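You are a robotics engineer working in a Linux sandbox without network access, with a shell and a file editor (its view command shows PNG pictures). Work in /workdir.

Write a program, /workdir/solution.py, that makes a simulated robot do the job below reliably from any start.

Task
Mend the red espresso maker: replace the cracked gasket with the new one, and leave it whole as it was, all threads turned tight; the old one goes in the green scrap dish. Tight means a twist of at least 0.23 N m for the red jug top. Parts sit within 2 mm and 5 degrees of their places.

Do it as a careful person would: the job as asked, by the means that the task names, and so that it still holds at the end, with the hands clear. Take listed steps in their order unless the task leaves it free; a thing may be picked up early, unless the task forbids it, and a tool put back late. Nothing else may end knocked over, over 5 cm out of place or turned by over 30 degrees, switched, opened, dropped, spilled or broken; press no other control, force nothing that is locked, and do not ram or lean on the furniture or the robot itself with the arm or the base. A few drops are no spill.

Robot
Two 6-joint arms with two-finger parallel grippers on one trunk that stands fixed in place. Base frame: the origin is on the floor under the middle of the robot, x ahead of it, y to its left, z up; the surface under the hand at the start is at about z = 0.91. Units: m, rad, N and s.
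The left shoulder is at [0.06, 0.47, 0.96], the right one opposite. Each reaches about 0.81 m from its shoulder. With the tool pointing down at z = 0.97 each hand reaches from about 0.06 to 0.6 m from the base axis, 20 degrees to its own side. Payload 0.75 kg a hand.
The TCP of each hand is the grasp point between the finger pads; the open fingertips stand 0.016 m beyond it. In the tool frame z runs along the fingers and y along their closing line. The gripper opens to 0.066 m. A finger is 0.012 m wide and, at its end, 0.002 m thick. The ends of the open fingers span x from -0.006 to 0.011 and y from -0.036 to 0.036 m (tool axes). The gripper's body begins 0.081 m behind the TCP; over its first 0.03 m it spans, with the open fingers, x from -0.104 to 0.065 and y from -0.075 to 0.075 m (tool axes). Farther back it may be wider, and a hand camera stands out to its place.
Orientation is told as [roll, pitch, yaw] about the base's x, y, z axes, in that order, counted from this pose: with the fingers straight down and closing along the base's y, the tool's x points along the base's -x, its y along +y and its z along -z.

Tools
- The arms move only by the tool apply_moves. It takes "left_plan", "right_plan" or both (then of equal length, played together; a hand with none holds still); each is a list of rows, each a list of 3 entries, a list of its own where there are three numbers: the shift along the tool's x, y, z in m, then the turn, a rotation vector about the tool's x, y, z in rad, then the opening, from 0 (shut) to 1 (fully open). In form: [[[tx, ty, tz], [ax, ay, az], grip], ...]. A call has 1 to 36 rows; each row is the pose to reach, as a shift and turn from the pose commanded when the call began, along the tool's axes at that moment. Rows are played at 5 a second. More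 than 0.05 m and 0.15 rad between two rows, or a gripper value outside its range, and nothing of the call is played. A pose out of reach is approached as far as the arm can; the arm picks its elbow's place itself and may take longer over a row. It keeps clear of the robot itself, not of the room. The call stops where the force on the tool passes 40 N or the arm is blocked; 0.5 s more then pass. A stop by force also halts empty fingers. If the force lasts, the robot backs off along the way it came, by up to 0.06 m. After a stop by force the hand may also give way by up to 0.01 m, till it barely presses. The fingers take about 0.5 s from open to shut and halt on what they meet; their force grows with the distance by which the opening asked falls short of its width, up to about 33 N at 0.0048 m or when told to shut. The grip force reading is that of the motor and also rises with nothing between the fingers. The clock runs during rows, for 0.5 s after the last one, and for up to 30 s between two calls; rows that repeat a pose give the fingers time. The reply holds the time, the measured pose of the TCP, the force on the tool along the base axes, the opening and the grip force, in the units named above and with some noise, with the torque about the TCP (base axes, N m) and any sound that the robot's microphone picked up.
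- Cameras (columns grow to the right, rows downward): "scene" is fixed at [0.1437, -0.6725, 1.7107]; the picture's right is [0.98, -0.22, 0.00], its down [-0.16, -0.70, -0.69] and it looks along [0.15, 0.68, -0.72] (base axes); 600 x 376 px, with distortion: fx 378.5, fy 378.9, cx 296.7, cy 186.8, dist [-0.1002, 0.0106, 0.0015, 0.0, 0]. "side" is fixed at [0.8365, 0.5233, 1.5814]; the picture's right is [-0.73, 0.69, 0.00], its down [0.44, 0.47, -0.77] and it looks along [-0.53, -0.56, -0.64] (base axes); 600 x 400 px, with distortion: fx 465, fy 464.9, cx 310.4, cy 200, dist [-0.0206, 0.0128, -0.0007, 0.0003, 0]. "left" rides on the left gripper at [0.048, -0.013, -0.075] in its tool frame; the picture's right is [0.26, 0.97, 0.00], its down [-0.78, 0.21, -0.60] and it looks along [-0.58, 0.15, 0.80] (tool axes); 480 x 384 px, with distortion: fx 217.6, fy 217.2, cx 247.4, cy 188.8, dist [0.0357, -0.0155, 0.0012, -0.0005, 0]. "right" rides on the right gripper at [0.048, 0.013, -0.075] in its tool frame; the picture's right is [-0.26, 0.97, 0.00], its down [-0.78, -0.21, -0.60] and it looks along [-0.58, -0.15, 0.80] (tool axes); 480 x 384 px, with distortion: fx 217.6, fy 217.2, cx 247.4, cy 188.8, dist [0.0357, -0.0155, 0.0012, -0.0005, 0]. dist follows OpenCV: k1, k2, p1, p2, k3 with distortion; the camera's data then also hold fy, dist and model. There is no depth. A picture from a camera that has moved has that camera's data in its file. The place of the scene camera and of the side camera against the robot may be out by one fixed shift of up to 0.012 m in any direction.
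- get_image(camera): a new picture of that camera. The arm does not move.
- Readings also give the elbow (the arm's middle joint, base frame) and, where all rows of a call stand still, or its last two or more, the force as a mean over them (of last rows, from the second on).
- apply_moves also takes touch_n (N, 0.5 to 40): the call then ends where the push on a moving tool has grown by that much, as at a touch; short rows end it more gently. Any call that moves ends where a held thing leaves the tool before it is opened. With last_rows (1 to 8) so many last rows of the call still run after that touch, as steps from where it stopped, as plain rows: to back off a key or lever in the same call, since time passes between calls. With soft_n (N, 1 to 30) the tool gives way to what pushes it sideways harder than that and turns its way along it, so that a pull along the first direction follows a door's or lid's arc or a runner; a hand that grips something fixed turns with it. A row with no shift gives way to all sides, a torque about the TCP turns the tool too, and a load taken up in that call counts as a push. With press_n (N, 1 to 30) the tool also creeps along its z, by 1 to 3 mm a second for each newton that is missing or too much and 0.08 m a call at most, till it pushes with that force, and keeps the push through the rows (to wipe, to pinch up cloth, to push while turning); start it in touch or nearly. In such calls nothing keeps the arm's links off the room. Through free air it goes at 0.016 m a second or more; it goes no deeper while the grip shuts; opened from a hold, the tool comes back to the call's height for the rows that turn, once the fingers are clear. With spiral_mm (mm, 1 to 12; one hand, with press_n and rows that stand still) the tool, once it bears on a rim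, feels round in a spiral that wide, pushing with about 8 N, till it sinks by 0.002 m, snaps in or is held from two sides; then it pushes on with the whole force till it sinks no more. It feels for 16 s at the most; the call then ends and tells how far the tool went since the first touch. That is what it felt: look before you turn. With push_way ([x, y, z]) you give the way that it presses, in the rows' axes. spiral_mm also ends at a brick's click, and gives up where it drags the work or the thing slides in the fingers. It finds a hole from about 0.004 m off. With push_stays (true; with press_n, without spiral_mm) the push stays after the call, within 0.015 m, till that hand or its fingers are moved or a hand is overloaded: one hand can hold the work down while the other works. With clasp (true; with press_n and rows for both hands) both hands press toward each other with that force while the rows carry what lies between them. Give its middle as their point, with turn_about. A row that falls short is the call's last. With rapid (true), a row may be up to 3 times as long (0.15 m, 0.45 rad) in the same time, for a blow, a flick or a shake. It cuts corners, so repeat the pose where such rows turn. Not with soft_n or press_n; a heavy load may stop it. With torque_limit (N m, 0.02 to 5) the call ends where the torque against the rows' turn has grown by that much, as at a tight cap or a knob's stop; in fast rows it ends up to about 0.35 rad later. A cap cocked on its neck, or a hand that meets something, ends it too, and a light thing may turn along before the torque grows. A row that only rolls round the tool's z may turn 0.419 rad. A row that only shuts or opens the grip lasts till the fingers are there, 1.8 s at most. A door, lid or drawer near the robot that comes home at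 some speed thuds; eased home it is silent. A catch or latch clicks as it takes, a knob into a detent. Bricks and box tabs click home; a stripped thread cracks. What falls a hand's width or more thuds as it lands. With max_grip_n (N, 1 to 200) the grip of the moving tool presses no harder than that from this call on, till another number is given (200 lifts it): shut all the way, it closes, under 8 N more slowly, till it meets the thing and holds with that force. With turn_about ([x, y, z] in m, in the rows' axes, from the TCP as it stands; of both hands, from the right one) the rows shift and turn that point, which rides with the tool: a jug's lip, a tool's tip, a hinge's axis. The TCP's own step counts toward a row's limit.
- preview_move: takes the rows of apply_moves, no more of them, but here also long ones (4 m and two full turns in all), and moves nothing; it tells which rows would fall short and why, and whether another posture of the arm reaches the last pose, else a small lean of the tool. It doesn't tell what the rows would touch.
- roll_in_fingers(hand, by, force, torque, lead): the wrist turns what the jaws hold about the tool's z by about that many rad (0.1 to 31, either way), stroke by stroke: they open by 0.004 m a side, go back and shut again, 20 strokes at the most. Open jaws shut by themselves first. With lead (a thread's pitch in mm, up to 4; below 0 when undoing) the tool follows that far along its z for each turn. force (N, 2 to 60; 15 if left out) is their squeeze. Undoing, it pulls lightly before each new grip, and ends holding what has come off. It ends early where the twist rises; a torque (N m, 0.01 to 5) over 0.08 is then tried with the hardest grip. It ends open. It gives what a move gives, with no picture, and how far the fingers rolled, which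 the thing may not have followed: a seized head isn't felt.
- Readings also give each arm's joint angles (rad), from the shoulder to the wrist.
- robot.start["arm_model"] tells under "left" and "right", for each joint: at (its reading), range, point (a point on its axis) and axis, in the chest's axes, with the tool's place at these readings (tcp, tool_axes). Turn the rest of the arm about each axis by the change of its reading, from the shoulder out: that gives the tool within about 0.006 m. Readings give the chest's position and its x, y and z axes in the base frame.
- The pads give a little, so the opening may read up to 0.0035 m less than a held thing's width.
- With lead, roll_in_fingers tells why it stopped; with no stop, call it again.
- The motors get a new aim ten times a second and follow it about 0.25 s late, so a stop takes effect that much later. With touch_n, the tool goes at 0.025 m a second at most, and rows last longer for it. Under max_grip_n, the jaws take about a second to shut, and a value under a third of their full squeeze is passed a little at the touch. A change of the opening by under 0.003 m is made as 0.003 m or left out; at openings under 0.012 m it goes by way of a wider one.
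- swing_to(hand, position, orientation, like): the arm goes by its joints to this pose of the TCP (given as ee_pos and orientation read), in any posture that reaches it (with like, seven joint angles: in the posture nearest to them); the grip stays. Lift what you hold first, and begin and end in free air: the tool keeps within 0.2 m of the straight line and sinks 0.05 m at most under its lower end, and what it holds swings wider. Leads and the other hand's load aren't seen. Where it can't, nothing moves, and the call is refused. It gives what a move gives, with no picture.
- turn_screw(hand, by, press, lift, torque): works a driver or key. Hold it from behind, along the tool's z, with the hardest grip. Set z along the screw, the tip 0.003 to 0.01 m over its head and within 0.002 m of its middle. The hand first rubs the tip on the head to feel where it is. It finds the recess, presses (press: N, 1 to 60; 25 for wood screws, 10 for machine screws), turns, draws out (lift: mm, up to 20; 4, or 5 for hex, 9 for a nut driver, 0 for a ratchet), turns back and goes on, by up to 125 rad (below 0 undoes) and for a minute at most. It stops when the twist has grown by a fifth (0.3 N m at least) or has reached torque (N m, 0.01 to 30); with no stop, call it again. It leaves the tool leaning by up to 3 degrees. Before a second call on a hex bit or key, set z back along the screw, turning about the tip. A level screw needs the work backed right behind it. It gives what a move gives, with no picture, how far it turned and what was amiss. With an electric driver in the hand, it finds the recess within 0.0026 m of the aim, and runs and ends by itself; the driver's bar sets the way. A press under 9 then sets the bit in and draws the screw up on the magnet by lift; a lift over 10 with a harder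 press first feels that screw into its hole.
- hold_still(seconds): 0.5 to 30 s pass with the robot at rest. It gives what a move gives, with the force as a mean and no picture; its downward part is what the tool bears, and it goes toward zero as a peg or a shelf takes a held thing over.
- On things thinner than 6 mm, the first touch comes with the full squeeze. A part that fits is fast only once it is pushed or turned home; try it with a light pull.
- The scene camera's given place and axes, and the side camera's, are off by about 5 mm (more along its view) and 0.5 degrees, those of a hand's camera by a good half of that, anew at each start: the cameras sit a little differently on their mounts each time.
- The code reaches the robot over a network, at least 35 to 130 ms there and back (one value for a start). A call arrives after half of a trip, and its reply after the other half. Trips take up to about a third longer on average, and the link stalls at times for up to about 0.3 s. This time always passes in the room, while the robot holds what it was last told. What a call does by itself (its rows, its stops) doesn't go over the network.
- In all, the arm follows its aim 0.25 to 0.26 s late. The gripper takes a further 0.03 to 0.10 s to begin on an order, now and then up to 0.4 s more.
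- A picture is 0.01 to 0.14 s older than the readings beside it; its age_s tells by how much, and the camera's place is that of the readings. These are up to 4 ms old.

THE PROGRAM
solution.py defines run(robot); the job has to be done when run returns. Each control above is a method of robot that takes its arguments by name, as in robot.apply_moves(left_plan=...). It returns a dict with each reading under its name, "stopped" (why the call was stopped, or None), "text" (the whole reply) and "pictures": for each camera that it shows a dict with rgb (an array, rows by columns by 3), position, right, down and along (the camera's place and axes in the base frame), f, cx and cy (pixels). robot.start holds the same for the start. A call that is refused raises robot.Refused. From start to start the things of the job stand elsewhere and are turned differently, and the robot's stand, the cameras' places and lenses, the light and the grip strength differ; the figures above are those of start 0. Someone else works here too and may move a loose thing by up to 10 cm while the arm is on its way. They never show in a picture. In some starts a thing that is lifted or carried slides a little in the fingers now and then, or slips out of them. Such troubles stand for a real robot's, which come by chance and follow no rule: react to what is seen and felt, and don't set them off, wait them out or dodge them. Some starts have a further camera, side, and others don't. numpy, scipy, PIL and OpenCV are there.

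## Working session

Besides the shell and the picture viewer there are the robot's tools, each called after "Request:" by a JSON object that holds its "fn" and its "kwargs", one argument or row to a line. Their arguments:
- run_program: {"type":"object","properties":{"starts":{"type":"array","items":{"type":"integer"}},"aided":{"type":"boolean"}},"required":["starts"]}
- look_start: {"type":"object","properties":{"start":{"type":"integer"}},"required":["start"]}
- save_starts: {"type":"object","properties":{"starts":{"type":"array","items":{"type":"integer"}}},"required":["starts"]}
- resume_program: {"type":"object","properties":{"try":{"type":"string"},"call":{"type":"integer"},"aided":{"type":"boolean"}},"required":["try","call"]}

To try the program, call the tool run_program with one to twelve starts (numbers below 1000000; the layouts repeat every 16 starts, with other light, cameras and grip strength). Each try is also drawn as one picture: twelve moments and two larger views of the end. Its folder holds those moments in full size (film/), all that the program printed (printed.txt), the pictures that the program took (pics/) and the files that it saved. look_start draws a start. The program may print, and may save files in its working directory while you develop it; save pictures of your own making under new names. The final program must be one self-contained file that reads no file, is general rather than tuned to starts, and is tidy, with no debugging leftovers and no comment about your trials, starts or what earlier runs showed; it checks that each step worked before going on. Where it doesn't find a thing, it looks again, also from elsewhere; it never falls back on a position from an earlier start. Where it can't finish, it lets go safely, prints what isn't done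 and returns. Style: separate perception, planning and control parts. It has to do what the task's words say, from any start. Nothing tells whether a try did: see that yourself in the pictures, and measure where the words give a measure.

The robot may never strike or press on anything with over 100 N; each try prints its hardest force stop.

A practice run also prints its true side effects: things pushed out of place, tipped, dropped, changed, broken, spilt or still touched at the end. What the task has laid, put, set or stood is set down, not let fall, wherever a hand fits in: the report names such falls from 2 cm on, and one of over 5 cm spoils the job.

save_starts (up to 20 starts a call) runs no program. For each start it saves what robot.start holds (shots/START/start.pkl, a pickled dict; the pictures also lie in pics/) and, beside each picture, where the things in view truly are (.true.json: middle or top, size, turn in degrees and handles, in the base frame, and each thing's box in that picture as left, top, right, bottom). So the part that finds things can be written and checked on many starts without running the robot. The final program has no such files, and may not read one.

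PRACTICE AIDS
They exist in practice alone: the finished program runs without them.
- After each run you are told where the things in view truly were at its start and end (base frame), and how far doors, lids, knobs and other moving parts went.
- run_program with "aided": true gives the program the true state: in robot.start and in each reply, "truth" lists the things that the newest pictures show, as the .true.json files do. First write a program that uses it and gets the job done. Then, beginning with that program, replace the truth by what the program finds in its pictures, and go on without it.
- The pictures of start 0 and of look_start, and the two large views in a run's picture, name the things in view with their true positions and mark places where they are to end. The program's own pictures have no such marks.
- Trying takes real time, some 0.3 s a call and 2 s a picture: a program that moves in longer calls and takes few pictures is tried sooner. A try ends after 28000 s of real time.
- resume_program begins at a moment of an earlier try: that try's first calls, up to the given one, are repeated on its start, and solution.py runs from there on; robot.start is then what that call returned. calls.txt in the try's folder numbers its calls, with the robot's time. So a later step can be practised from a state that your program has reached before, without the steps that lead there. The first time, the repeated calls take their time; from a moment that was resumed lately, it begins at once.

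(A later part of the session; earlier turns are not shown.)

```bash
cd /workdir; ls; wc -l src/*.py; ls dev; cat dev/mk.sh; cat dev/hook2.py
```

```text
__pycache__
dev
pics
runs
shots
solution.py
src
start0
   149 src/a_geometry.py
   320 src/b_counter.py
   392 src/c_things.py
   211 src/c_world.py
   123 src/d_chain.py
   390 src/e_plans.py
   228 src/f_arm.py
   251 src/g_hands.py
   335 src/h_job.py
  2399 total
b1.py
b2.py
b3.py
base.py
ck.py
common.py
crank.py
e1.py
e10.py
e11.py
e12.py
e13.py
e14.py
e15.py
e16.py
e17.py
e18.py
e19.py
e2.py
e20.py
e21.py
e22.py
e23.py
e3.py
e4.py
e5.py
e6.py
e7.py
e8.py
e9.py
f1.py
h1.py
hm.py
hm2.py
hook.py
hook2.py
j1.py
j2.py
k1.py
k2.py
kin.py
lay.py
lg.py
lib.py
loc.py
mk.sh
mont.py
ov.py
p1.py
p2.py
pl.py
pl2.py
r1.py
r2.py
r3.py
r4.py
s1.py
s2.py
s3.py
s4.py
s5.py
s6.py
show.sh
sp.py
src_explore
src_v1
surv0.pkl
surv1.pkl
surv10.pkl
surv11.pkl
surv12.pkl
surv13.pkl
surv14.pkl
surv15.pkl
surv2.pkl
surv3.pkl
surv4.pkl
surv5.pkl
surv6.pkl
surv7.pkl
surv8.pkl
surv9.pkl
sv.py
t1.py
t2.py
t3.py
t4.py
t5.py
t6.py
t7.py
t8.py
th.py
tj.py
tr.py
ts.py
tt.py
v1.py
v2.py
v3.py
va.py
views.py
vw.py
world0.pkl
world1.pkl
world10.pkl
world11.pkl
world12.pkl
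world13.pkl
world14.pkl
world15.pkl
world2.pkl
world3.pkl
world4.pkl
world5.pkl
world6.pkl
world7.pkl
world8.pkl
world9.pkl
x1.py
x2.py
x3.py
x4.py
x5.py
#!/bin/bash
# mk.sh VERBOSE [RESUME] [LAST] [extra file]
cd /workdir
(cat src/*.py; echo "VERBOSE = ${1:-0}; RESUME = ${2:-None}; LAST = ${3:-99}"; cat dev/hook2.py; [ -n "$4" ] && cat $4) > solution.py
python3 -m py_compile solution.py && python3 -m pyflakes solution.py 2>/dev/null | head
import pickle, time, glob, traceback, sys
np.set_printoptions(suppress=True, linewidth=200, precision=4)
class Logged:
    def __init__(s, robot):
        s.r = robot; s.start = robot.start; s.Refused = robot.Refused; s.n = 0; s.pics = 0; s.truth = s.start.get('truth'); s.log = []
    def __getattr__(s, name):
        if name.startswith('__'): raise AttributeError(name)
        def f(**k):
            s.n += 1; s.pics += name == 'get_image'
            t0 = time.time(); r = getattr(s.r, name)(**k); SPENT[name] = SPENT.get(name, 0) + time.time() - t0
            s.log.append((s.n, name, {a: b for a, b in k.items() if 'plan' not in a}, {a: b for a, b in r.items() if a != 'pictures'}))
            if r.get('truth'): s.truth = r['truth']
            if r.get('stopped'): say('STOPPED', r['stopped'][:150])
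            t = r.get('text', '')
            for line in t.splitlines():
                if 'sound' in line.lower() or 'heard' in line.lower() or 'microphone' in line.lower(): say('SOUND', line[:150])
            return r
        return f
    def __getstate__(s): return {'n': s.n, 'pics': s.pics}
    def __setstate__(s, d): s.__dict__.update(d)
ROBOT = None; VIEWS = []; SPENT = {}
def fmt(step): return '%s mm %s deg' % ((step[:3] * 1000).round(1), np.degrees(step[3:]).round(1))
def fpose(P): return '(%.1f %.1f h%.1f t%.1f y%.0f)' % (P.p[0] * 1000, P.p[1] * 1000, P.height * 1000, math.degrees(P.tilt), math.degrees(P.yaw))
def say(*a):
    print(ROBOT.n if ROBOT else '', *[fpose(x) if isinstance(x, Pose) else '%.4f' % x if isinstance(x, float) else x for x in a], flush=True)
TRUE_NAMES = {'jug': 'red jug top', 'boiler': 'two-cup boiler', 'plate': 'plate', 'old gasket': 'cracked', 'new gasket': 'new gasket', 'dish': 'dish', 'box': 'box'}
def truth(name):
    for t in (ROBOT.truth or []) if ROBOT else []:
        if TRUE_NAMES[name] in t['name']: return 'T %s y%s t%s %s' % (t.get('centre'), t.get('yaw'), t.get('tilt'), t.get('foot_top_z'))
    return ''
def _wrap(cls, name, after):
    old = getattr(cls, name)
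    def new(self, *a, **k):
        n = ROBOT.n if ROBOT else 0; r = old(self, *a, **k); after(self, a, r, n); return r
    setattr(cls, name, new)
def _look(arm, a, v, n):
    v.n = ROBOT.n; v.truth = ROBOT.truth; v.tool = arm.pose; VIEWS.append(v)
    if not v.located: say('   not located', arm.hand)
_wrap(Arm, 'look', _look)
_wrap(Arm, 'settle', lambda arm, a, r, n: (VERBOSE or not r or ROBOT.n - n > 6) and say('   settle', r, ROBOT.n - n, fmt(arm.miss(a[0]))))
_wrap(Arm, 'shut', lambda arm, a, r, n: VERBOSE and say('   shut', r))
_wrap(World, 'recheck', lambda w, a, r, n: (VERBOSE or not r) and say('   recheck', a[0], r, w.places[a[0]], truth(a[0])))
_wrap(World, 'align', lambda w, a, r, n: (VERBOSE or not r) and say('   align', r, w.places['boiler'], truth('boiler')))
_wrap(World, 'sight_held', lambda w, a, r, n: (VERBOSE or not r) and say('   held', a[0], r, 'guess', a[2], truth(a[0])))
def view_state(v): return {k: x for k, x in v.__dict__.items() if k not in ('smooth', 'light', 'colour')}
def view_restore(v, d):
    v.__dict__.update(d); v.smooth = cv2.GaussianBlur(v.rgb.astype(np.float32), (0, 0), 0.6); v.light = v.smooth.mean(2); v.colour = v.smooth / (v.level * np.exp(v.tint))
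View.__getstate__ = view_state; View.__setstate__ = view_restore
class Dumper(pickle.Pickler):
    def persistent_id(s, o): return o.__name__ if isinstance(o, type) and globals().get(o.__name__) is o else None
class Loader(pickle.Unpickler):
    def persistent_load(s, n): return globals()[n]
def _flat(o): return (_make, (type(o).__name__,), o.__getstate__() if type(o).__name__ in ('View', 'Logged') else o.__dict__)
def to_plain(o, memo):
    n = type(o).__name__
    if id(o) in memo: return memo[id(o)]
    if globals().get(n) is type(o):
        if isinstance(o, tuple): return {'__tuple': n, 'v': [to_plain(x, memo) for x in o]}
        r = memo[id(o)] = {'__class': n}
        d = o.__getstate__() if n in ('View', 'Logged') else o.__dict__
        r['d'] = {k: (None if n == 'Link' and k == 'readings' else to_plain(x, memo)) for k, x in d.items()}; return r
    if isinstance(o, dict):
        r = memo[id(o)] = {}; r.update({k: to_plain(x, memo) for k, x in o.items()}); return r
    if isinstance(o, list): return [to_plain(x, memo) for x in o]
    return o
def from_plain(o, memo):
    if id(o) in memo: return memo[id(o)]
    if isinstance(o, dict):
        if '__tuple' in o: return globals()[o['__tuple']](*[from_plain(x, memo) for x in o['v']])
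        if '__class' in o:
            c = globals()[o['__class']]; r = memo[id(o)] = c.__new__(c); d = {k: from_plain(x, memo) for k, x in o['d'].items()}
            r.__setstate__(d) if o['__class'] in ('View', 'Logged') else r.__dict__.update(d); return r
        r = memo[id(o)] = {}; r.update({k: from_plain(x, memo) for k, x in o.items()}); return r
    if isinstance(o, list): return [from_plain(x, memo) for x in o]
    return o
def save(o, f): pickle.dump(to_plain(o, {}), open(f, 'wb'))
def fetch(f): return from_plain(pickle.load(open(f, 'rb')), {})
def run(robot):
    global ROBOT
    ROBOT = Logged(robot); t0 = time.time(); first = 0
    if RESUME:
        first = RESUME[1]; job = fetch(glob.glob('/workdir/runs/%s*' % RESUME[0])[0] + '/state%d.pkl' % first)
        ROBOT.n = job.link.robot.n; job.link.robot = ROBOT; job.link.readings = robot.start
        job.world.__dict__.setdefault('home', job.__dict__.get('home')); job.hands.__dict__.setdefault('pinch_depth', 0.0002)
    else: job = Job(ROBOT)
    try:
        for k, (what, step) in list(enumerate(job.steps()))[first:LAST + 1]:
            say('== STEP', k, what, 'pics', ROBOT.pics, '%.0fs' % (time.time() - t0), 'clock', job.link.readings['clock']); save(job, 'state%d.pkl' % k); job.persist(step)
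        save(job, 'state%d.pkl' % (k + 1)); k < 8 or job.withdraw(); say('== DONE', 'pics', ROBOT.pics, '%.0fs' % (time.time() - t0))
    except Trouble as e: say('== TROUBLE', e); print(''.join(traceback.format_tb(e.__traceback__)[-3:]))
    except Exception: traceback.print_exc(file=sys.stdout, limit=-4)
    finally:
        say('TIME %.0f cpu %.0f' % (time.time() - t0, time.process_time()), {a: round(b) for a, b in SPENT.items()})
        save(VIEWS, 'views.pkl'); pickle.dump(ROBOT.log, open('log.pkl', 'wb')); save(job, 'stateX.pkl')
```

```bash
cd /workdir; cat src/h_job.py
```

```text
# ----------------------------------------------------------------------------
# Control: the job
# ----------------------------------------------------------------------------

HOLD_SLACK = np.array([0.0007, 0.0007, 0.001, 0.015, 0.015, 0.02])
HOLD_WIDTHS = (0.0595, 0.0642)
CRANK_SLACK = np.array([0.0015, 0.001, 0.0015, 0.015, 0.015, 0.03])
TIGHT_TORQUE = 0.55
LOOSENING_TORQUE = 1.6
LONGEST_STROKE = 5.2
OVERTURN = 0.6
SNUG = math.radians(50)
FIRST_CRANK = math.radians(125)


class Job:
    def __init__(self, robot):
        self.link, self.world = Link(robot), World()
        self.hands = Hands(self.link, self.world)
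        self.arms, self.planner = self.hands.arms, self.hands.planner
        self.setup = None

    def steps(self):
        return [("find the things", self.survey),
                ("take the jug off", self.take_jug_off),
                ("lay the filter plate aside", self.park_plate),
                ("put the cracked gasket in the dish", self.scrap_gasket),
                ("fit the new gasket", lambda: self.fit("new gasket")),
                ("put the filter plate back", lambda: self.fit("plate")),
                ("put the jug back", self.fit_jug),
                ("screw the jug tight", self.tighten),
                ("stand the pot where it stood", self.restore)]

    # Finding the things

    def survey(self):
        world = self.world
        if not world.counter.views:
            self.map_counter()
        self.discover("jug")
        self.scale_map()
        for name in BLOCKS:
            self.discover(name)
        world.note("new gasket", lying("new gasket", world.places["box"].p, FLOORS["box"]))
        world.chart()

    def map_counter(self):
        counter = self.world.counter
        counter.add(View("scene", self.link.robot.start["pictures"]["scene"]))
        for arm in self.arms.values():
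            views = []
            for pose in lookouts(arm.hand):
                arm.swing(arm.chain.posture(pose))
                views.append(arm.look())
                if views[-1].located:
                    counter.add(views[-1])
            arm.mount = fit_mount(arm.nominal_mount, views) or arm.mount
            for view in views:
                view.mount = arm.mount
        counter.adjust()
        self._relearn()

    def discover(self, name):
        """Finds a thing in the pictures so far, or else in more pictures from other places."""
        further = [(hand, pose) for hand in HANDS for pose in lookouts(hand, FURTHER_LOOKOUTS)]
        while not self.world.discover(name):
            if not further:
                raise Trouble(f"the {name} is not to be found")
            hand, pose = further.pop(0)
            arm = self.hands.alone(hand)
            self.hands.travel(arm, arm.chain.leaned(pose))
            view = arm.look()
            if view.located:
                self.world.counter.add(view)

    def scale_map(self):
        """Takes the map's scale from the jug's known size in a close view."""
        world = self.world
        for roll in (0.0, 0.5, -0.5, 1.0):
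            jug = world.jug_on(world.places["boiler"])
            arm = self.hands.alone(self.planner.nearest_hand(jug.p))
            self.hands.travel(arm, arm.chain.leaned(above(arm.chain, jug.p, 0.185, roll)))
            view = arm.look()
            seen, size, share = fit_edges(view, jug, [0.03, 0.03, 0, 0, 0, 0], jug_edges, (25, 15, 8, 4, 3), True)
            say("size", size, share)
            if view.located and share > 0.6 and apart(seen, jug) < 0.02:
                world.counter.add(view)
                world.counter.rescale(seen.p, 1 / size)
                self._relearn()
                world.note("jug", handle_yaw(view, seen))
                return
            world.note("jug", find_jug(view, jug) or jug)
        raise Trouble("the red espresso maker can't be seen from near")

    def _relearn(self):
        for arm in self.arms.values():
            arm.forget()
            for view in self.world.counter.views:
                if view.camera == arm.hand:
                    arm.learn(view)

    # Two hands at the pot

    def arrange(self):
        """Stands the pot so that both hands can work at it."""
        world, boiler = self.world, self.world.places["boiler"]
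        self.setup = setup = self.planner.setup()
        say("setup", setup.worker, setup.boiler, math.degrees(setup.way))
        if apart(boiler, setup.boiler) > 0.002 or abs(wrapped(boiler.yaw - setup.boiler.yaw)) > 0.02:
            self.hands.bring("jug", [world.jug_on(setup.boiler)], keep_turn=True)
        if apart(world.places["boiler"], setup.boiler) > 0.012:
            raise Setback("the pot does not stand where it was put")

    @contextmanager
    def boiler_held(self):
        """The helper grips the boiler's waist from the side, and presses it on the counter."""
        world, arm, way = self.world, self.arms[self.setup.helper], self.setup.way
        self.hands.travel(arm, holder_pose(world.places["boiler"], way, WATCH_BACK), FULL_OPENING)
        reached = WATCH_BACK
        try:
            for back, ease in ((0.06, 4), (0.04, 2), (0.018, 1), (0.0, 1)):
                if not world.align(arm.look()):
                    raise Missing("jug")
                goal, reached = holder_pose(world.places["boiler"], way, back), back
                arm.move(goal, 0.003 + back / 5)
                arm.settle(goal, ease * HOLD_SLACK)
            world.touched()
            say("holder", arm.shut())
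            if not HOLD_WIDTHS[0] < arm.opening < HOLD_WIDTHS[1]:
                raise Setback("the fingers did not close on the boiler's waist")
            arm.relax(rows=3, press=13)
            yield
        finally:
            arm.open()
            arm.follow([holder_pose(world.places["boiler"], way, back) for back in np.arange(reached, WATCH_BACK + 0.001, 0.008)])

    def crank(self, sense, span, limit):
        """Turns the held pot's jug with the worker's open hand, till the torque passes a limit. Gives the last torque."""
        world, hands, arm = self.world, self.hands, self.arms[self.setup.worker]
        jug = world.places["jug"]
        span = min(span, HANDLE_SWEEP - sense * wrapped(jug.yaw - self.setup.way))
        span, spanner = best_spanner(arm.chain, jug, sense, span)
        hands.travel(arm, arm.chain.leaned(spanner.pose(jug, 0, SPANNER_SLACK, 0.05)), FULL_OPENING)
        angle, torque = 0.0, 0.0
        try:
            for up in (0.022, 0.0):
                jug = hands.confirm(arm, "jug")
                goal = spanner.pose(jug, 0, SPANNER_SLACK, up)
                arm.move(goal, 0.005 + up / 4)
                arm.settle(goal, CRANK_SLACK)
            arm.move(spanner.pose(jug), twist=0.04)
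            while angle < span - 0.01 and torque < limit:
                step = (0.04 if torque > 0.25 else 0.1) if sense < 0 else (0.12 if angle < 0.4 else 0.3)
                step = min(step, span - angle)
                if arm.follow([spanner.pose(jug, angle + step * share) for share in (0.25, 0.5, 0.75, 1)]):
                    raise Setback("the hand was stopped at the jug's handle")
                angle, torque = angle + step, arm.wrist_torque
                say("crank", angle, torque, self.hands.other(arm).opening, truth("jug"), truth("boiler"))
        finally:
            angle = max(0.0, angle + sense * wrapped(arm.pose.yaw - spanner.pose(jug, angle).yaw))
            world.turn_jug(sense * angle)
            up = max(0.0, arm.pose.height - spanner.pose(jug).height - 0.002)
            arm.move(spanner.pose(jug, angle, SPANNER_SLACK, up), twist=0.05)
            arm.move(arm.chain.leaned(arm.pose.shifted(UP * (0.04 - up))), 0.008)
        return torque

    def twirl(self, arm, angle):
        """Turns the jug by its knob in one stroke, and keeps hold of it."""
        jug = self.world.places["jug"]
        spin = bearing(jug.p - arm.chain.shoulder) - angle / 2 - jug.yaw
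        self.hands.take(arm, "jug", Pose([0, 0, 0]).spun(spin) @ grip_on("jug", arm.hand, 0))
        before = arm.pose.height
        arm.screw(angle, SEATS["jug"] * angle / THREAD, 12)
        say("twirl", angle, arm.wrist_torque, arm.pose.height - before)
        self.world.turn_jug(angle)

    def read_valve(self, arm):
        for pose in valve_lookouts(arm.chain, self.world.places["boiler"]):
            self.hands.travel(arm, pose)
            view = arm.look()
            if (self.world.twist is None or self.world.recheck("jug", view)) and self.world.read_valve(view):
                say("valve", self.world.places["boiler"], self.world.twist and math.degrees(self.world.twist))
                return
        raise Trouble("the boiler's valve is not to be found")

    def loosen(self):
        self.arrange()
        with self.boiler_held():
            torque = self.crank(1, CRANK_SPAN, LOOSENING_TORQUE)
        if torque > LOOSENING_TORQUE:
            raise Setback("the jug does not come loose")

    def take_jug_off(self):
        """Screws the jug off by its knob, while the helper watches whether the boiler stays behind; then stands it aside."""
        world, hands = self.world, self.hands
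        if world.twist is None:
            return
        if world.twist < SNUG:
            self.loosen()
        if apart(world.places["boiler"], self.setup.boiler) > 0.02:
            self.arrange()
        worker, helper = self.arms[self.setup.worker], self.arms[self.setup.helper]
        hands.travel(helper, holder_pose(world.places["boiler"], self.setup.way, WATCH_BACK))
        if THREAD + OVERTURN - world.twist > LONGEST_STROKE:
            self.twirl(worker, (THREAD + OVERTURN - world.twist) / 2)
            hands.let_go(worker, "jug")
        self.twirl(worker, max(OVERTURN, THREAD + OVERTURN - world.twist))
        worker.relax()
        standing = worker.pose
        hands.held = hands.held._replace(grip=world.places["jug"].inverse() @ standing)
        worker.rise(0.019, 0.003)
        if not shows_old_gasket(helper.look(), world.places["boiler"]):
            worker.move(standing.shifted(UP * -0.002), 0.003)
            hands.let_go(worker, "jug")
            self.read_valve(worker)
            if world.twist < FIRST_CRANK - 0.3:
                self.loosen()
            raise Setback("the jug does not come off")
        world.opened()
        hands.retire(helper)
        hands.deliver(self.planner.jug_stand(hands.held))

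    # The parts

    def park_plate(self):
        world = self.world
        if world.off_seat("plate") < 0.06:
            self.hands.bring("plate", self.planner.parking("plate", self.planner.nearest_hand(world.places["boiler"].p)))

    def scrap_gasket(self):
        world, name = self.world, "old gasket"
        if world.off_seat(name) < 0.005:
            self.hands.unseat(name)
        if not world.in_dish(name):
            self.hands.bring(name, [lying(name, world.places["dish"].p, FLOORS["dish"])], "dish")
        if not world.in_dish(name):
            raise Setback("the cracked gasket does not lie in the dish")

    def fit(self, name):
        """Lays a flat part in its seat on the boiler."""
        world = self.world
        if world.off_seat(name) > 0.004:
            self.hands.bring(name, [world.seat(name)], "boiler")
        if world.off_seat(name) < 0.004 and (name == "plate" or not world.seated(name)):
            self.centre(name)
        if not world.seated(name):
            raise Setback(f"the {name} does not lie in its seat")

    def centre(self, name):
        """Lines a part up with the boiler's neck, by closing the fingers lightly on both, twice crosswise."""
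        world, hands = self.world, self.hands
        arm = hands.alone(self.planner.nearest_hand(world.places["boiler"].p))
        for roll in (-math.pi / 4, math.pi / 4):
            hands.travel(arm, above(arm.chain, world.places["boiler"].p, 0.075, roll), FULL_OPENING)
            middle = (hands.confirm(arm, name).p + world.places["boiler"].p) / 2
            goal = above(arm.chain, middle, 0.0555, roll)
            arm.settle(goal.shifted(UP * 0.014), 3 * HOLD_SLACK)
            arm.move(goal, 0.004)
            arm.settle(goal, np.array([0.0015, 0.0007, 0.0012, 0.01, 0.02, 0.1]))
            say("centre", arm.shut(5))
            arm.open()
            arm.rise(0.02)
        hands.confirm(arm, name)

    def fit_jug(self):
        world = self.world
        if world.twist is None:
            self.read_valve(self.hands.alone(self.planner.nearest_hand(world.places["boiler"].p)))
            self.hands.bring("jug", [world.seat("jug").spun(THREAD + OVERTURN)], "boiler", keep_turn=True)

    def spin_down(self):
        """Screws the jug down by its knob, till it is snug or the boiler turns along."""
        world, hands = self.world, self.hands
        arm = hands.alone(self.planner.nearest_hand(world.places["jug"].p))
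        for _ in range(3):
            before = world.twist
            strokes = math.ceil((before - SNUG) / LONGEST_STROKE) if before > FIRST_CRANK else 0
            for _ in range(strokes):
                self.twirl(arm, (SNUG - before) / strokes)
                hands.let_go(arm, "jug")
            self.read_valve(arm)
            if world.twist < FIRST_CRANK or abs(before - world.twist) < 0.5:
                return

    def tighten(self):
        self.spin_down()
        self.arrange()
        with self.boiler_held():
            torque = self.crank(-1, math.inf, TIGHT_TORQUE)
        if torque < TIGHT_TORQUE:
            raise Setback("the jug does not get tight")
        height = self.hands.inspect(self.arms[self.setup.worker], "jug").height
        say("tight", torque, math.degrees(self.world.twist), height)
        if height > 0.003:
            raise Trouble("the jug jams high on its thread")

    def restore(self):
        world = self.world
        if apart(world.places["boiler"], world.home) > 0.02 or abs(wrapped(world.places["jug"].yaw - world.home.yaw)) > 0.25:
            self.hands.bring("jug", [world.home], keep_turn=True)

    # Going through the steps

    def persist(self, step):
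        """Does a step, which takes up its work again wherever a setback has left it."""
        for attempts_left in reversed(range(6)):
            try:
                return step()
            except Setback as setback:
                say("SETBACK", setback)
                self.hands.set_down()
                if not attempts_left:
                    raise
                if isinstance(setback, Missing):
                    self.hands.search(setback.name)

    def withdraw(self):
        with suppress(Trouble):
            self.hands.set_down()
        for arm in sorted(self.arms.values(), key=lambda arm: -arm.pose.height):
            with suppress(Trouble):
                self.hands.retire(arm)


def run(robot):
    job = Job(robot)
    steps = job.steps()
    try:
        while steps:
            job.persist(steps[0][1])
            del steps[0]
    except Trouble as trouble:
        print(f"Stopped, as {trouble}. Not done: {'; '.join(what for what, _ in steps)}.")
    finally:
        job.withdraw()
```

```bash
cd /workdir; cat src/g_hands.py src/f_arm.py
```

```text
# ----------------------------------------------------------------------------
# Control: fetching things and laying them down
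# ----------------------------------------------------------------------------

PINCH_SLACK = np.array([0.002, 0.001, 0.00022, 0.03, 0.02, 0.06])
PINCH_WIDTHS = (0.0033, 0.005)
LIFT_STRIDE = 0.004


class Hands:
    """Both arms, moving things about."""

    def __init__(self, link, world):
        self.world = world
        self.arms = {hand: Arm(link, hand, world.counter) for hand in HANDS}
        self.planner = Planner(world, {hand: arm.chain for hand, arm in self.arms.items()})
        self.held = None  # The carry that is under way.
        self.pinch_depth = 0.0006

    def other(self, arm):
        return self.arms[HANDS[arm.hand == "left"]]

    # Empty hands

    def travel(self, arm, goal, opening=None):
        """Brings the empty hand through free air to a pose."""
        errors = arm.errors[:6]
        last = arm.chain.posture(goal.shifted(-arm.errors[6:]), FULL_REACH)
        if last is None:
            raise Setback(f"the {arm.hand} arm does not reach")
        for q in plan_route(arm.chain, arm.read_q() + errors, last, arm.opening, self.world.solids(), self.other(arm).balls):
            arm.swing(q - errors)
        if opening is not None and abs(arm.opening - opening) > 0.003:
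            arm.open(opening)

    def retire(self, arm):
        rest = lookouts(arm.hand)[-1]
        if norm(arm.pose.p - rest.p) > 0.03:
            self.travel(arm, rest)

    def alone(self, hand):
        """The arm of a hand, with the other one out of its way."""
        self.retire(self.other(self.arms[hand]))
        return self.arms[hand]

    def search(self, name):
        """Looks from many places for a thing that is not where it was thought to be."""
        for hand, pose in self.planner.vantages(name):
            with suppress(Setback):
                arm = self.alone(hand)
                self.travel(arm, pose, FULL_OPENING)
                if self.world.recheck(name, arm.look()):
                    return
        raise Trouble(f"the {name} is not to be found")

    def inspect(self, arm, name):
        """Looks at a thing, and gives its pose."""
        if not self.world.recheck(name, arm.look()):
            raise Missing(name)
        return as_it_lies(self.world.places[name])

    def confirm(self, arm, name):
        """Gives a thing's pose from a new look; a setback if it is not about as it was thought to be."""
        before = self.world.places[name]
        place = self.inspect(arm, name)
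        step = before.step_to(place)
        if norm(step[:3]) > 0.015 or norm(step[3:5]) > 0.12 or abs(step[5]) > 0.35:
            raise Setback(f"the {name} has moved")
        return place

    # Gripping

    def approach(self, arm, name, grip):
        """Brings the open fingers to just over a thing, looking at it on the way in. Gives the tool's pose for the grip."""
        style = STYLES[name]
        self.travel(arm, (as_it_lies(self.world.places[name]) @ grip).shifted(UP * style.hover), style.opening)
        near = (self.confirm(arm, name) @ grip).shifted(UP * style.near)
        arm.move(near)
        arm.settle(near, 3 * style.slack)
        return self.confirm(arm, name) @ grip

    def take(self, arm, name, grip):
        style = STYLES[name]
        arm.settle(self.approach(arm, name, grip), style.slack)
        self.world.touched()
        if not style.widths[0] < arm.shut(style.force) < style.widths[1]:
            self.let_go(arm, name)
            raise Setback(f"the fingers did not close rightly on the {name}")
        self.held = Carry(arm.hand, name, as_it_lies(self.world.places[name]).inverse() @ arm.pose, None)

    def let_go(self, arm, name):
        arm.open(STYLES[name].opening)
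        self.held = None
        arm.move(arm.chain.leaned(arm.pose.shifted(UP * STYLES[name].hover), FULL_REACH - 0.004), 0.01)

    def unseat(self, name):
        """Frees a gasket from the funnel's lip, which leaves the fingers about a millimetre of its wall. They feel
        their way down to that, and lay the gasket askew on the lip, where it can be gripped well."""
        world, style = self.world, STYLES[name]
        hand, grip = self.planner.grip(name)
        arm = self.alone(hand)
        self.approach(arm, name, grip)
        for _ in range(8):
            if world.off_seat(name) > 0.005:
                return
            ring = upright(*world.places[name].p[:2], SEATS[name], world.places[name].yaw)
            goal = (ring @ grip).shifted(UP * (style.depth - self.pinch_depth))
            arm.settle(goal, PINCH_SLACK, 30)
            h0 = arm.pose.outward(FINGERTIP)[2] - COUNTER
            width = arm.shut(style.force)
            say("pinch", self.pinch_depth, h0, arm.pose.outward(FINGERTIP)[2] - COUNTER, width, arm.reading("grasp_force"))
            self.pinch_depth += 0.0003 if width < 0.0046 else -0.0003
            if PINCH_WIDTHS[0] < width < PINCH_WIDTHS[1]:
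                shift = world.seat(name).p - ring.p + 0.009 * unit((ring.p - goal.outward(FINGERTIP)) * [1, 1, 0])
                lifted = goal.shifted(UP * 0.0045)
                arm.follow(between(arm.pose, lifted, 0.0015, 0.1) + between(lifted, lifted.shifted(shift), 0.002, 0.1))
            arm.open(style.opening)
            arm.rise(0.008)
            self.inspect(arm, name)
        raise Setback(f"the {name} does not come off its seat")

    # Carrying

    def _load_pose(self, arm):
        return arm.pose @ self.held.grip.inverse()

    def _guard(self, arm, stopped):
        """Checks that a move has left the thing in the fingers."""
        name = self.held.name
        if arm.opening < STYLES[name].widths[0] - 0.002:
            self.world.dropped(name, self._load_pose(arm))
            self.let_go(arm, name)
            raise Missing(name)
        if stopped:
            raise Setback(f"the arm was stopped with the {name}")

    def _regard(self, arm):
        """Looks how the thing sits in the fingers."""
        view = arm.look()
        self._guard(arm, None)
        seen = self.world.sight_held(self.held.name, view, self._load_pose(arm), arm.pose.outward(FINGERTIP))
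        if seen is not None:
            self.held = self.held._replace(grip=seen.inverse() @ arm.pose)
        return view

    def _tool_for(self, arm, pose):
        """The tool's pose that puts the thing at a pose; if that is out of reach, the thing stays tilted as it is."""
        goal, load = pose @ self.held.grip, self._load_pose(arm)
        if arm.chain.posture(goal, FULL_REACH) is None:
            return arm.pose.shifted(pose.p - load.p + UP * 0.03 * math.sin(load.tilt))
        return goal

    def _carry(self, arm, target):
        """Carries the thing to just above a target. Where it has to rise, it does so gently and straight up."""
        poses = [self._load_pose(arm)]
        path = self.planner.path(self.held._replace(target=target), levelled(poses[0]))
        if path is None:
            raise Setback(f"there is no way to carry the {self.held.name}")
        for pose in path:
            if pose.height > poses[-1].height + 0.002:
                poses += between(poses[-1], poses[-1].shifted(UP * (pose.height - poses[-1].height)), LIFT_STRIDE, 1)
            poses += between(poses[-1], pose, 0.02, 0.16)
        self._guard(arm, arm.follow([pose @ self.held.grip for pose in poses[1:]]))

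    def _aim(self, arm, target, support):
        """The target, moved along with what the thing is to lie on."""
        if support is None or self.held.name == "jug":
            self._regard(arm)
            return target
        over, before = arm.pose, self.world.places[support]
        if self.held.name == "plate":
            self._guard(arm, arm.move(arm.chain.leaned(over.shifted(-0.035 * unit(over.R[:, 0] * [1, 1, 0])))))
        if not self.world.recheck(support, self._regard(arm)):
            raise Missing(support)
        shift = self.world.places[support].p - before.p
        if norm(shift) > 0.02:
            raise Setback(f"the {support} has moved")
        if self.held.name == "plate":
            self._guard(arm, arm.move(over))
        return target.shifted(shift)

    def _lay(self, arm, target, exactly):
        """Lowers the thing to a target, and lets go."""
        name = self.held.name
        style = STYLES[name]
        near = target.shifted(UP * (style.seat_near if exactly else 0.008))
        self._guard(arm, arm.move(self._tool_for(arm, near)))
        arm.settle(self._tool_for(arm, near), 3 * style.slack)
        if exactly:
            self._regard(arm)
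        if name != "jug":
            drop = style.drop if exactly else 0.002
            arm.settle(self._tool_for(arm, target.shifted(UP * drop)), SEAT_SLACK if exactly else 2 * style.slack)
        else:
            if exactly:
                arm.settle(self._tool_for(arm, near), SEAT_SLACK)
            self._stand(arm, target)
        self._guard(arm, None)
        self.let_go(arm, name)

    def _stand(self, arm, target):
        """Lowers the jug till it stands; a setback if it does so too early, or not at all."""
        self._guard(arm, arm.move(self._tool_for(arm, target.shifted(UP * -0.004)), 0.003))
        self._regard(arm)
        height = self._load_pose(arm).height - target.height
        say("jug height", height)
        if not -0.0025 < height < 0.0035:
            raise Setback("the jug does not come to stand")

    def deliver(self, target, support=None):
        """Carries the thing that is in the hand to a target, and lays it down there. If that fails, it goes back."""
        arm, name, world = self.arms[self.held.hand], self.held.name, self.world
        origin = levelled(world.places[name])
        try:
            self._carry(arm, target)
            target = self._aim(arm, target, support)
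            self._lay(arm, target, support == "boiler")
        except Setback:
            if self.held:
                self._carry(arm, origin)
                self._lay(arm, origin, False)
                world.put(name, origin)
            raise
        world.put(name, target)
        arm.open()
        self.inspect(arm, name)

    def bring(self, name, targets, support=None, keep_turn=False):
        """Brings a thing to one of the targets, the best first, by way of the other hand if need be."""
        for _ in range(3):
            carry, last_leg = self.planner.leg(name, targets, keep_turn)
            say("carry", name, carry.hand, last_leg, carry.target)
            self.take(self.alone(carry.hand), name, carry.grip)
            self.deliver(carry.target, support if last_leg else None)
            if last_leg:
                return self.arms[carry.hand]
        raise Setback(f"the {name} does not get to its place")

    def set_down(self):
        """Lowers whatever is still in a hand till it rests on something, and lets go."""
        if self.held:
            arm, name = self.arms[self.held.hand], self.held.name
            load = self._load_pose(arm)
            for height in np.arange(load.height, lying(self.world.load(name)[-1], load.p).height - 0.005, -0.004):
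                arm.move(levelled(load).shifted(UP * (height - load.height)) @ self.held.grip)
                if self._load_pose(arm).height > height + 0.005:
                    break
            self.world.put(name, self._load_pose(arm))
            self.let_go(arm, name)


# ----------------------------------------------------------------------------
# Control: one arm
# ----------------------------------------------------------------------------

class Link:
    """The robot, with its latest readings."""

    def __init__(self, robot):
        self.robot = robot
        self.readings = robot.start

    def call(self, name, **arguments):
        try:
            reply = getattr(self.robot, name)(**arguments)
        except self.robot.Refused as refusal:
            raise Setback(f"{name} was refused: {refusal}")
        if "left_ee_pos" in reply:
            self.readings = reply
        return reply

    def view(self, camera):
        return View(camera, self.call("get_image", camera=camera)["pictures"][camera])


class Arm:
    """Moves a hand to true poses. The joints' zero errors are learned from located pictures, and the friction's
    dead band is made up for in the commands."""

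    def __init__(self, link, hand, counter):
        self.link, self.hand, self.counter = link, hand, counter
        start = link.robot.start
        self.chain = Chain(start, hand)
        self.nominal_mount = self.chain.tool.inverse() @ View(hand, start["pictures"][hand]).told
        self.mount = self.nominal_mount
        self.forget()
        self.command = self.read_q()
        self.grip = min(1.0, self.opening / FULL_OPENING)
        self.stickiness = np.full((2, 6), 0.85)

    # What is known about the arm

    def reading(self, name):
        return self.link.readings[f"{self.hand}_{name}"]

    @property
    def opening(self):
        return float(self.reading("opening"))

    def read_q(self):
        """The joint angles, whose readings come in coarse steps, refined by the reading of the tool's pose."""
        q = np.array(self.reading("joint angles"))[JOINTS]
        pose, jacobian = self.chain.jacobian(q)
        miss = pose.step_to(Pose(self.reading("ee_pos"), tool_axes(*self.reading("orientation"))))
        noise = np.diag(np.repeat([0.2, 2.5], 3) ** 2)
        return q + jacobian.T @ np.linalg.solve(jacobian @ jacobian.T + noise, miss)

    @property
    def wrist_torque(self):
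        return float(STIFFNESS[5] * abs(self.read_q() - self.command)[5])

    @property
    def balls(self):
        return hand_balls(self.pose, self.opening)

    def forget(self):
        self.errors = np.zeros(9)
        self.doubt = np.diag(np.r_[0.02, 0.02, 0.03, 0.06, 0.04, 0.04, 0.008, 0.008, 0.004] ** 2)
        self.learned_at = None

    def pose_at(self, q):
        return self.chain.pose(q + self.errors[:6]).shifted(self.errors[6:])

    @property
    def pose(self):
        return self.pose_at(self.read_q())

    def q_for(self, goal, near=None):
        near = self.read_q() if near is None else near
        q, miss = self.chain.solve(goal.shifted(-self.errors[6:]), near + self.errors[:6])
        return q - self.errors[:6], miss

    def learn(self, view):
        """Kalman step on the joints' zero errors and the arm's place in the map."""
        if self.learned_at is not None:
            moved = np.minimum(np.abs(view.q - self.learned_at), 0.3) + 0.01
            self.doubt = self.doubt + np.diag(np.r_[moved * 0.02 ** 2, [moved.max() * 0.001 ** 2] * 3])
        self.learned_at = view.q
        seen = view.pose @ self.mount.inverse()
        before = self.errors
        for _ in range(2):
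            jacobian = np.c_[self.chain.jacobian(view.q + self.errors[:6])[1], np.eye(6)[:, :3]]
            miss = self.pose_at(view.q).step_to(seen) + jacobian @ (self.errors - before)
            noise = np.diag(np.repeat([0.0002, 0.001], 3) ** 2)
            gain = self.doubt @ jacobian.T @ np.linalg.inv(jacobian @ self.doubt @ jacobian.T + noise)
            self.errors = before + gain @ miss
        self.doubt = (np.eye(9) - gain @ jacobian) @ self.doubt

    def look(self):
        """A picture from this hand, located on the counter if that can be done."""
        view = self.link.view(self.hand)
        view.q, view.opening, view.mount = self.read_q(), self.opening, self.mount
        view.pose = self.pose @ self.mount
        if self.counter.locate(view, wide=self.learned_at is None):
            self.learn(view)
        return view

    # Moves

    def sag_and_band(self, q):
        lever = self.chain.load(q)
        sag = lever * [0, 0.07, 0.027, 0, 0, 0]
        band = np.array([0.003, 0.004, 0.004, 0.004, 0.005, 0.005]) + np.abs(lever) * [0, 0.055, 0.025, 0, 0, 0]
        return sag, band

    def _rows(self, commands, grip):
        base = self.chain.pose(self.command).inverse()
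        steps = [base @ self.chain.pose(q) for q in commands]
        return [[step.p.tolist(), turn_of(step.R).tolist(), float(grip)] for step in steps]

    def play(self, commands, grip=None, **options):
        """Sends joint commands as rows; tells why the call was stopped, if it was."""
        self.grip = self.grip if grip is None else grip
        for first in range(0, len(commands), 36):
            part = commands[first:first + 36]
            reply = self.link.call("apply_moves", **{f"{self.hand}_plan": self._rows(part, self.grip)}, **options)
            self.command = part[-1]
            if reply["stopped"]:
                self.command = self.read_q()
                with suppress(Setback):
                    self.swing(self.command)
                return reply["stopped"]
        return None

    def _spaced(self, commands, stride=0.04, twist=0.12):
        """The commands with more put between them where a row would be too long."""
        spaced, last = [], self.command
        for q in commands:
            step = self.chain.pose(last).step_to(self.chain.pose(q))
            count = max(1, math.ceil(max(norm(step[:3]) / stride, norm(step[3:]) / twist, np.abs(q - last).max() / 0.3)))
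            spaced += [last + (q - last) * k / count for k in range(1, count + 1)]
            last = q
        return spaced

    def _led(self, path):
        """Commands that bring the joints along a path in spite of sag and friction."""
        commands, at = [], self.read_q()
        for q in path:
            sag, band = self.sag_and_band(q)
            commands.append(q - sag + band * np.clip((q - at) / 0.003, -1, 1))
            at = np.where(np.abs(q - at) > 0.003, q, at)
        return commands

    def follow(self, poses, rest=1):
        """Goes through poses that lie close together, and stays some rows at the last one."""
        q, path = self.read_q(), []
        for pose in poses:
            q, miss = self.q_for(pose, q)
            if miss > 0.002:
                raise Setback(f"the {self.hand} arm does not reach")
            path.append(q)
        commands = self._spaced(self._led(path))
        return self.play(commands + commands[-1:] * rest)

    def move(self, goal, stride=0.015, twist=0.1):
        return self.follow(between(self.pose, goal, stride, twist))

    def rise(self, height, stride=0.01):
        return self.move(self.pose.shifted(UP * height), stride)

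    def screw(self, angle, rise, press):
        """Rolls the wrist about the vertical, while the tool presses down and rises with a thread."""
        first = self.read_q()
        last = self.q_for(self.pose.shifted(UP * rise))[0]
        last[5] += math.copysign(angle, angle * self.chain.jacobian(first)[1][5, 5])
        lead = self.chain.give(first, press) - self.sag_and_band(first)[0]
        return self.play(self._spaced([first + lead] * 2 + [last + lead] * 2))

    def swing(self, q):
        """Goes by the joints to these angles; this also fixes the commanded pose anew."""
        command = self._led([q])[0]
        pose = self.chain.pose(command)
        orientation = Rotation.from_matrix(pose.R @ TOOL_DOWN).as_euler("xyz")
        reply = self.link.call("swing_to", hand=self.hand, position=pose.p.tolist(), orientation=orientation.tolist(),
                               like=np.insert(command, 2, 0.0).tolist())
        self.command = self.read_q() if reply["stopped"] else command
        if reply["stopped"]:
            raise Setback(f"the {self.hand} arm was stopped")

    def relax(self, grip=None, rows=1, press=0.0, **options):
        """Commands the place where the arm is, so that it neither creeps nor pushes, or only presses down."""
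        q = self.read_q()
        command = q - self.sag_and_band(q)[0] + self.chain.give(q, press)
        return self.play(self._spaced([command]) + [command] * (rows - 1), grip, **options)

    def shut(self, force=200):
        self.play([self.command] * (3 if force > 30 else 6), 0.0, max_grip_n=force)
        return self.opening

    def open(self, width=FULL_OPENING):
        self.relax(width / FULL_OPENING, 4, max_grip_n=200)

    def miss(self, goal):
        """The step from the tool to a goal, along and about the goal's own axes."""
        return (self.pose.step_to(goal).reshape(2, 3) @ goal.R).ravel()

    def settle(self, goal, slack, tries=20):
        """Fine positioning in free air, till the miss is within the slack on each of the tool's axes."""
        for attempt in range(tries):
            q, miss = self.read_q(), self.miss(goal) / slack
            if np.abs(miss).max() < 1:
                if attempt:
                    return True
                self.relax()
                continue
            effect = np.kron(np.eye(2), goal.R.T) @ self.chain.jacobian(q + self.errors[:6])[1] / slack[:, None]
            step = best_joint_step(effect, miss)
            way, driven = np.sign(step), np.flatnonzero(step)
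            sag, band = self.sag_and_band(q)
            edges = (way > 0).astype(int), np.arange(6)
            rest = q + step - sag
            drive = self._spaced([rest + way * band * self.stickiness[edges]])
            if self.play(drive + drive[-1:] * 3 + [rest]):
                return False
            short = (q + step - self.read_q()) * way + 0.002 * (np.abs(self.read_q() - q) < 0.3 * np.abs(step))
            self.stickiness[edges] = np.clip(self.stickiness[edges] + 0.3 * np.isin(range(6), driven) * short / band, 0.4, 1.6)
        return False
```

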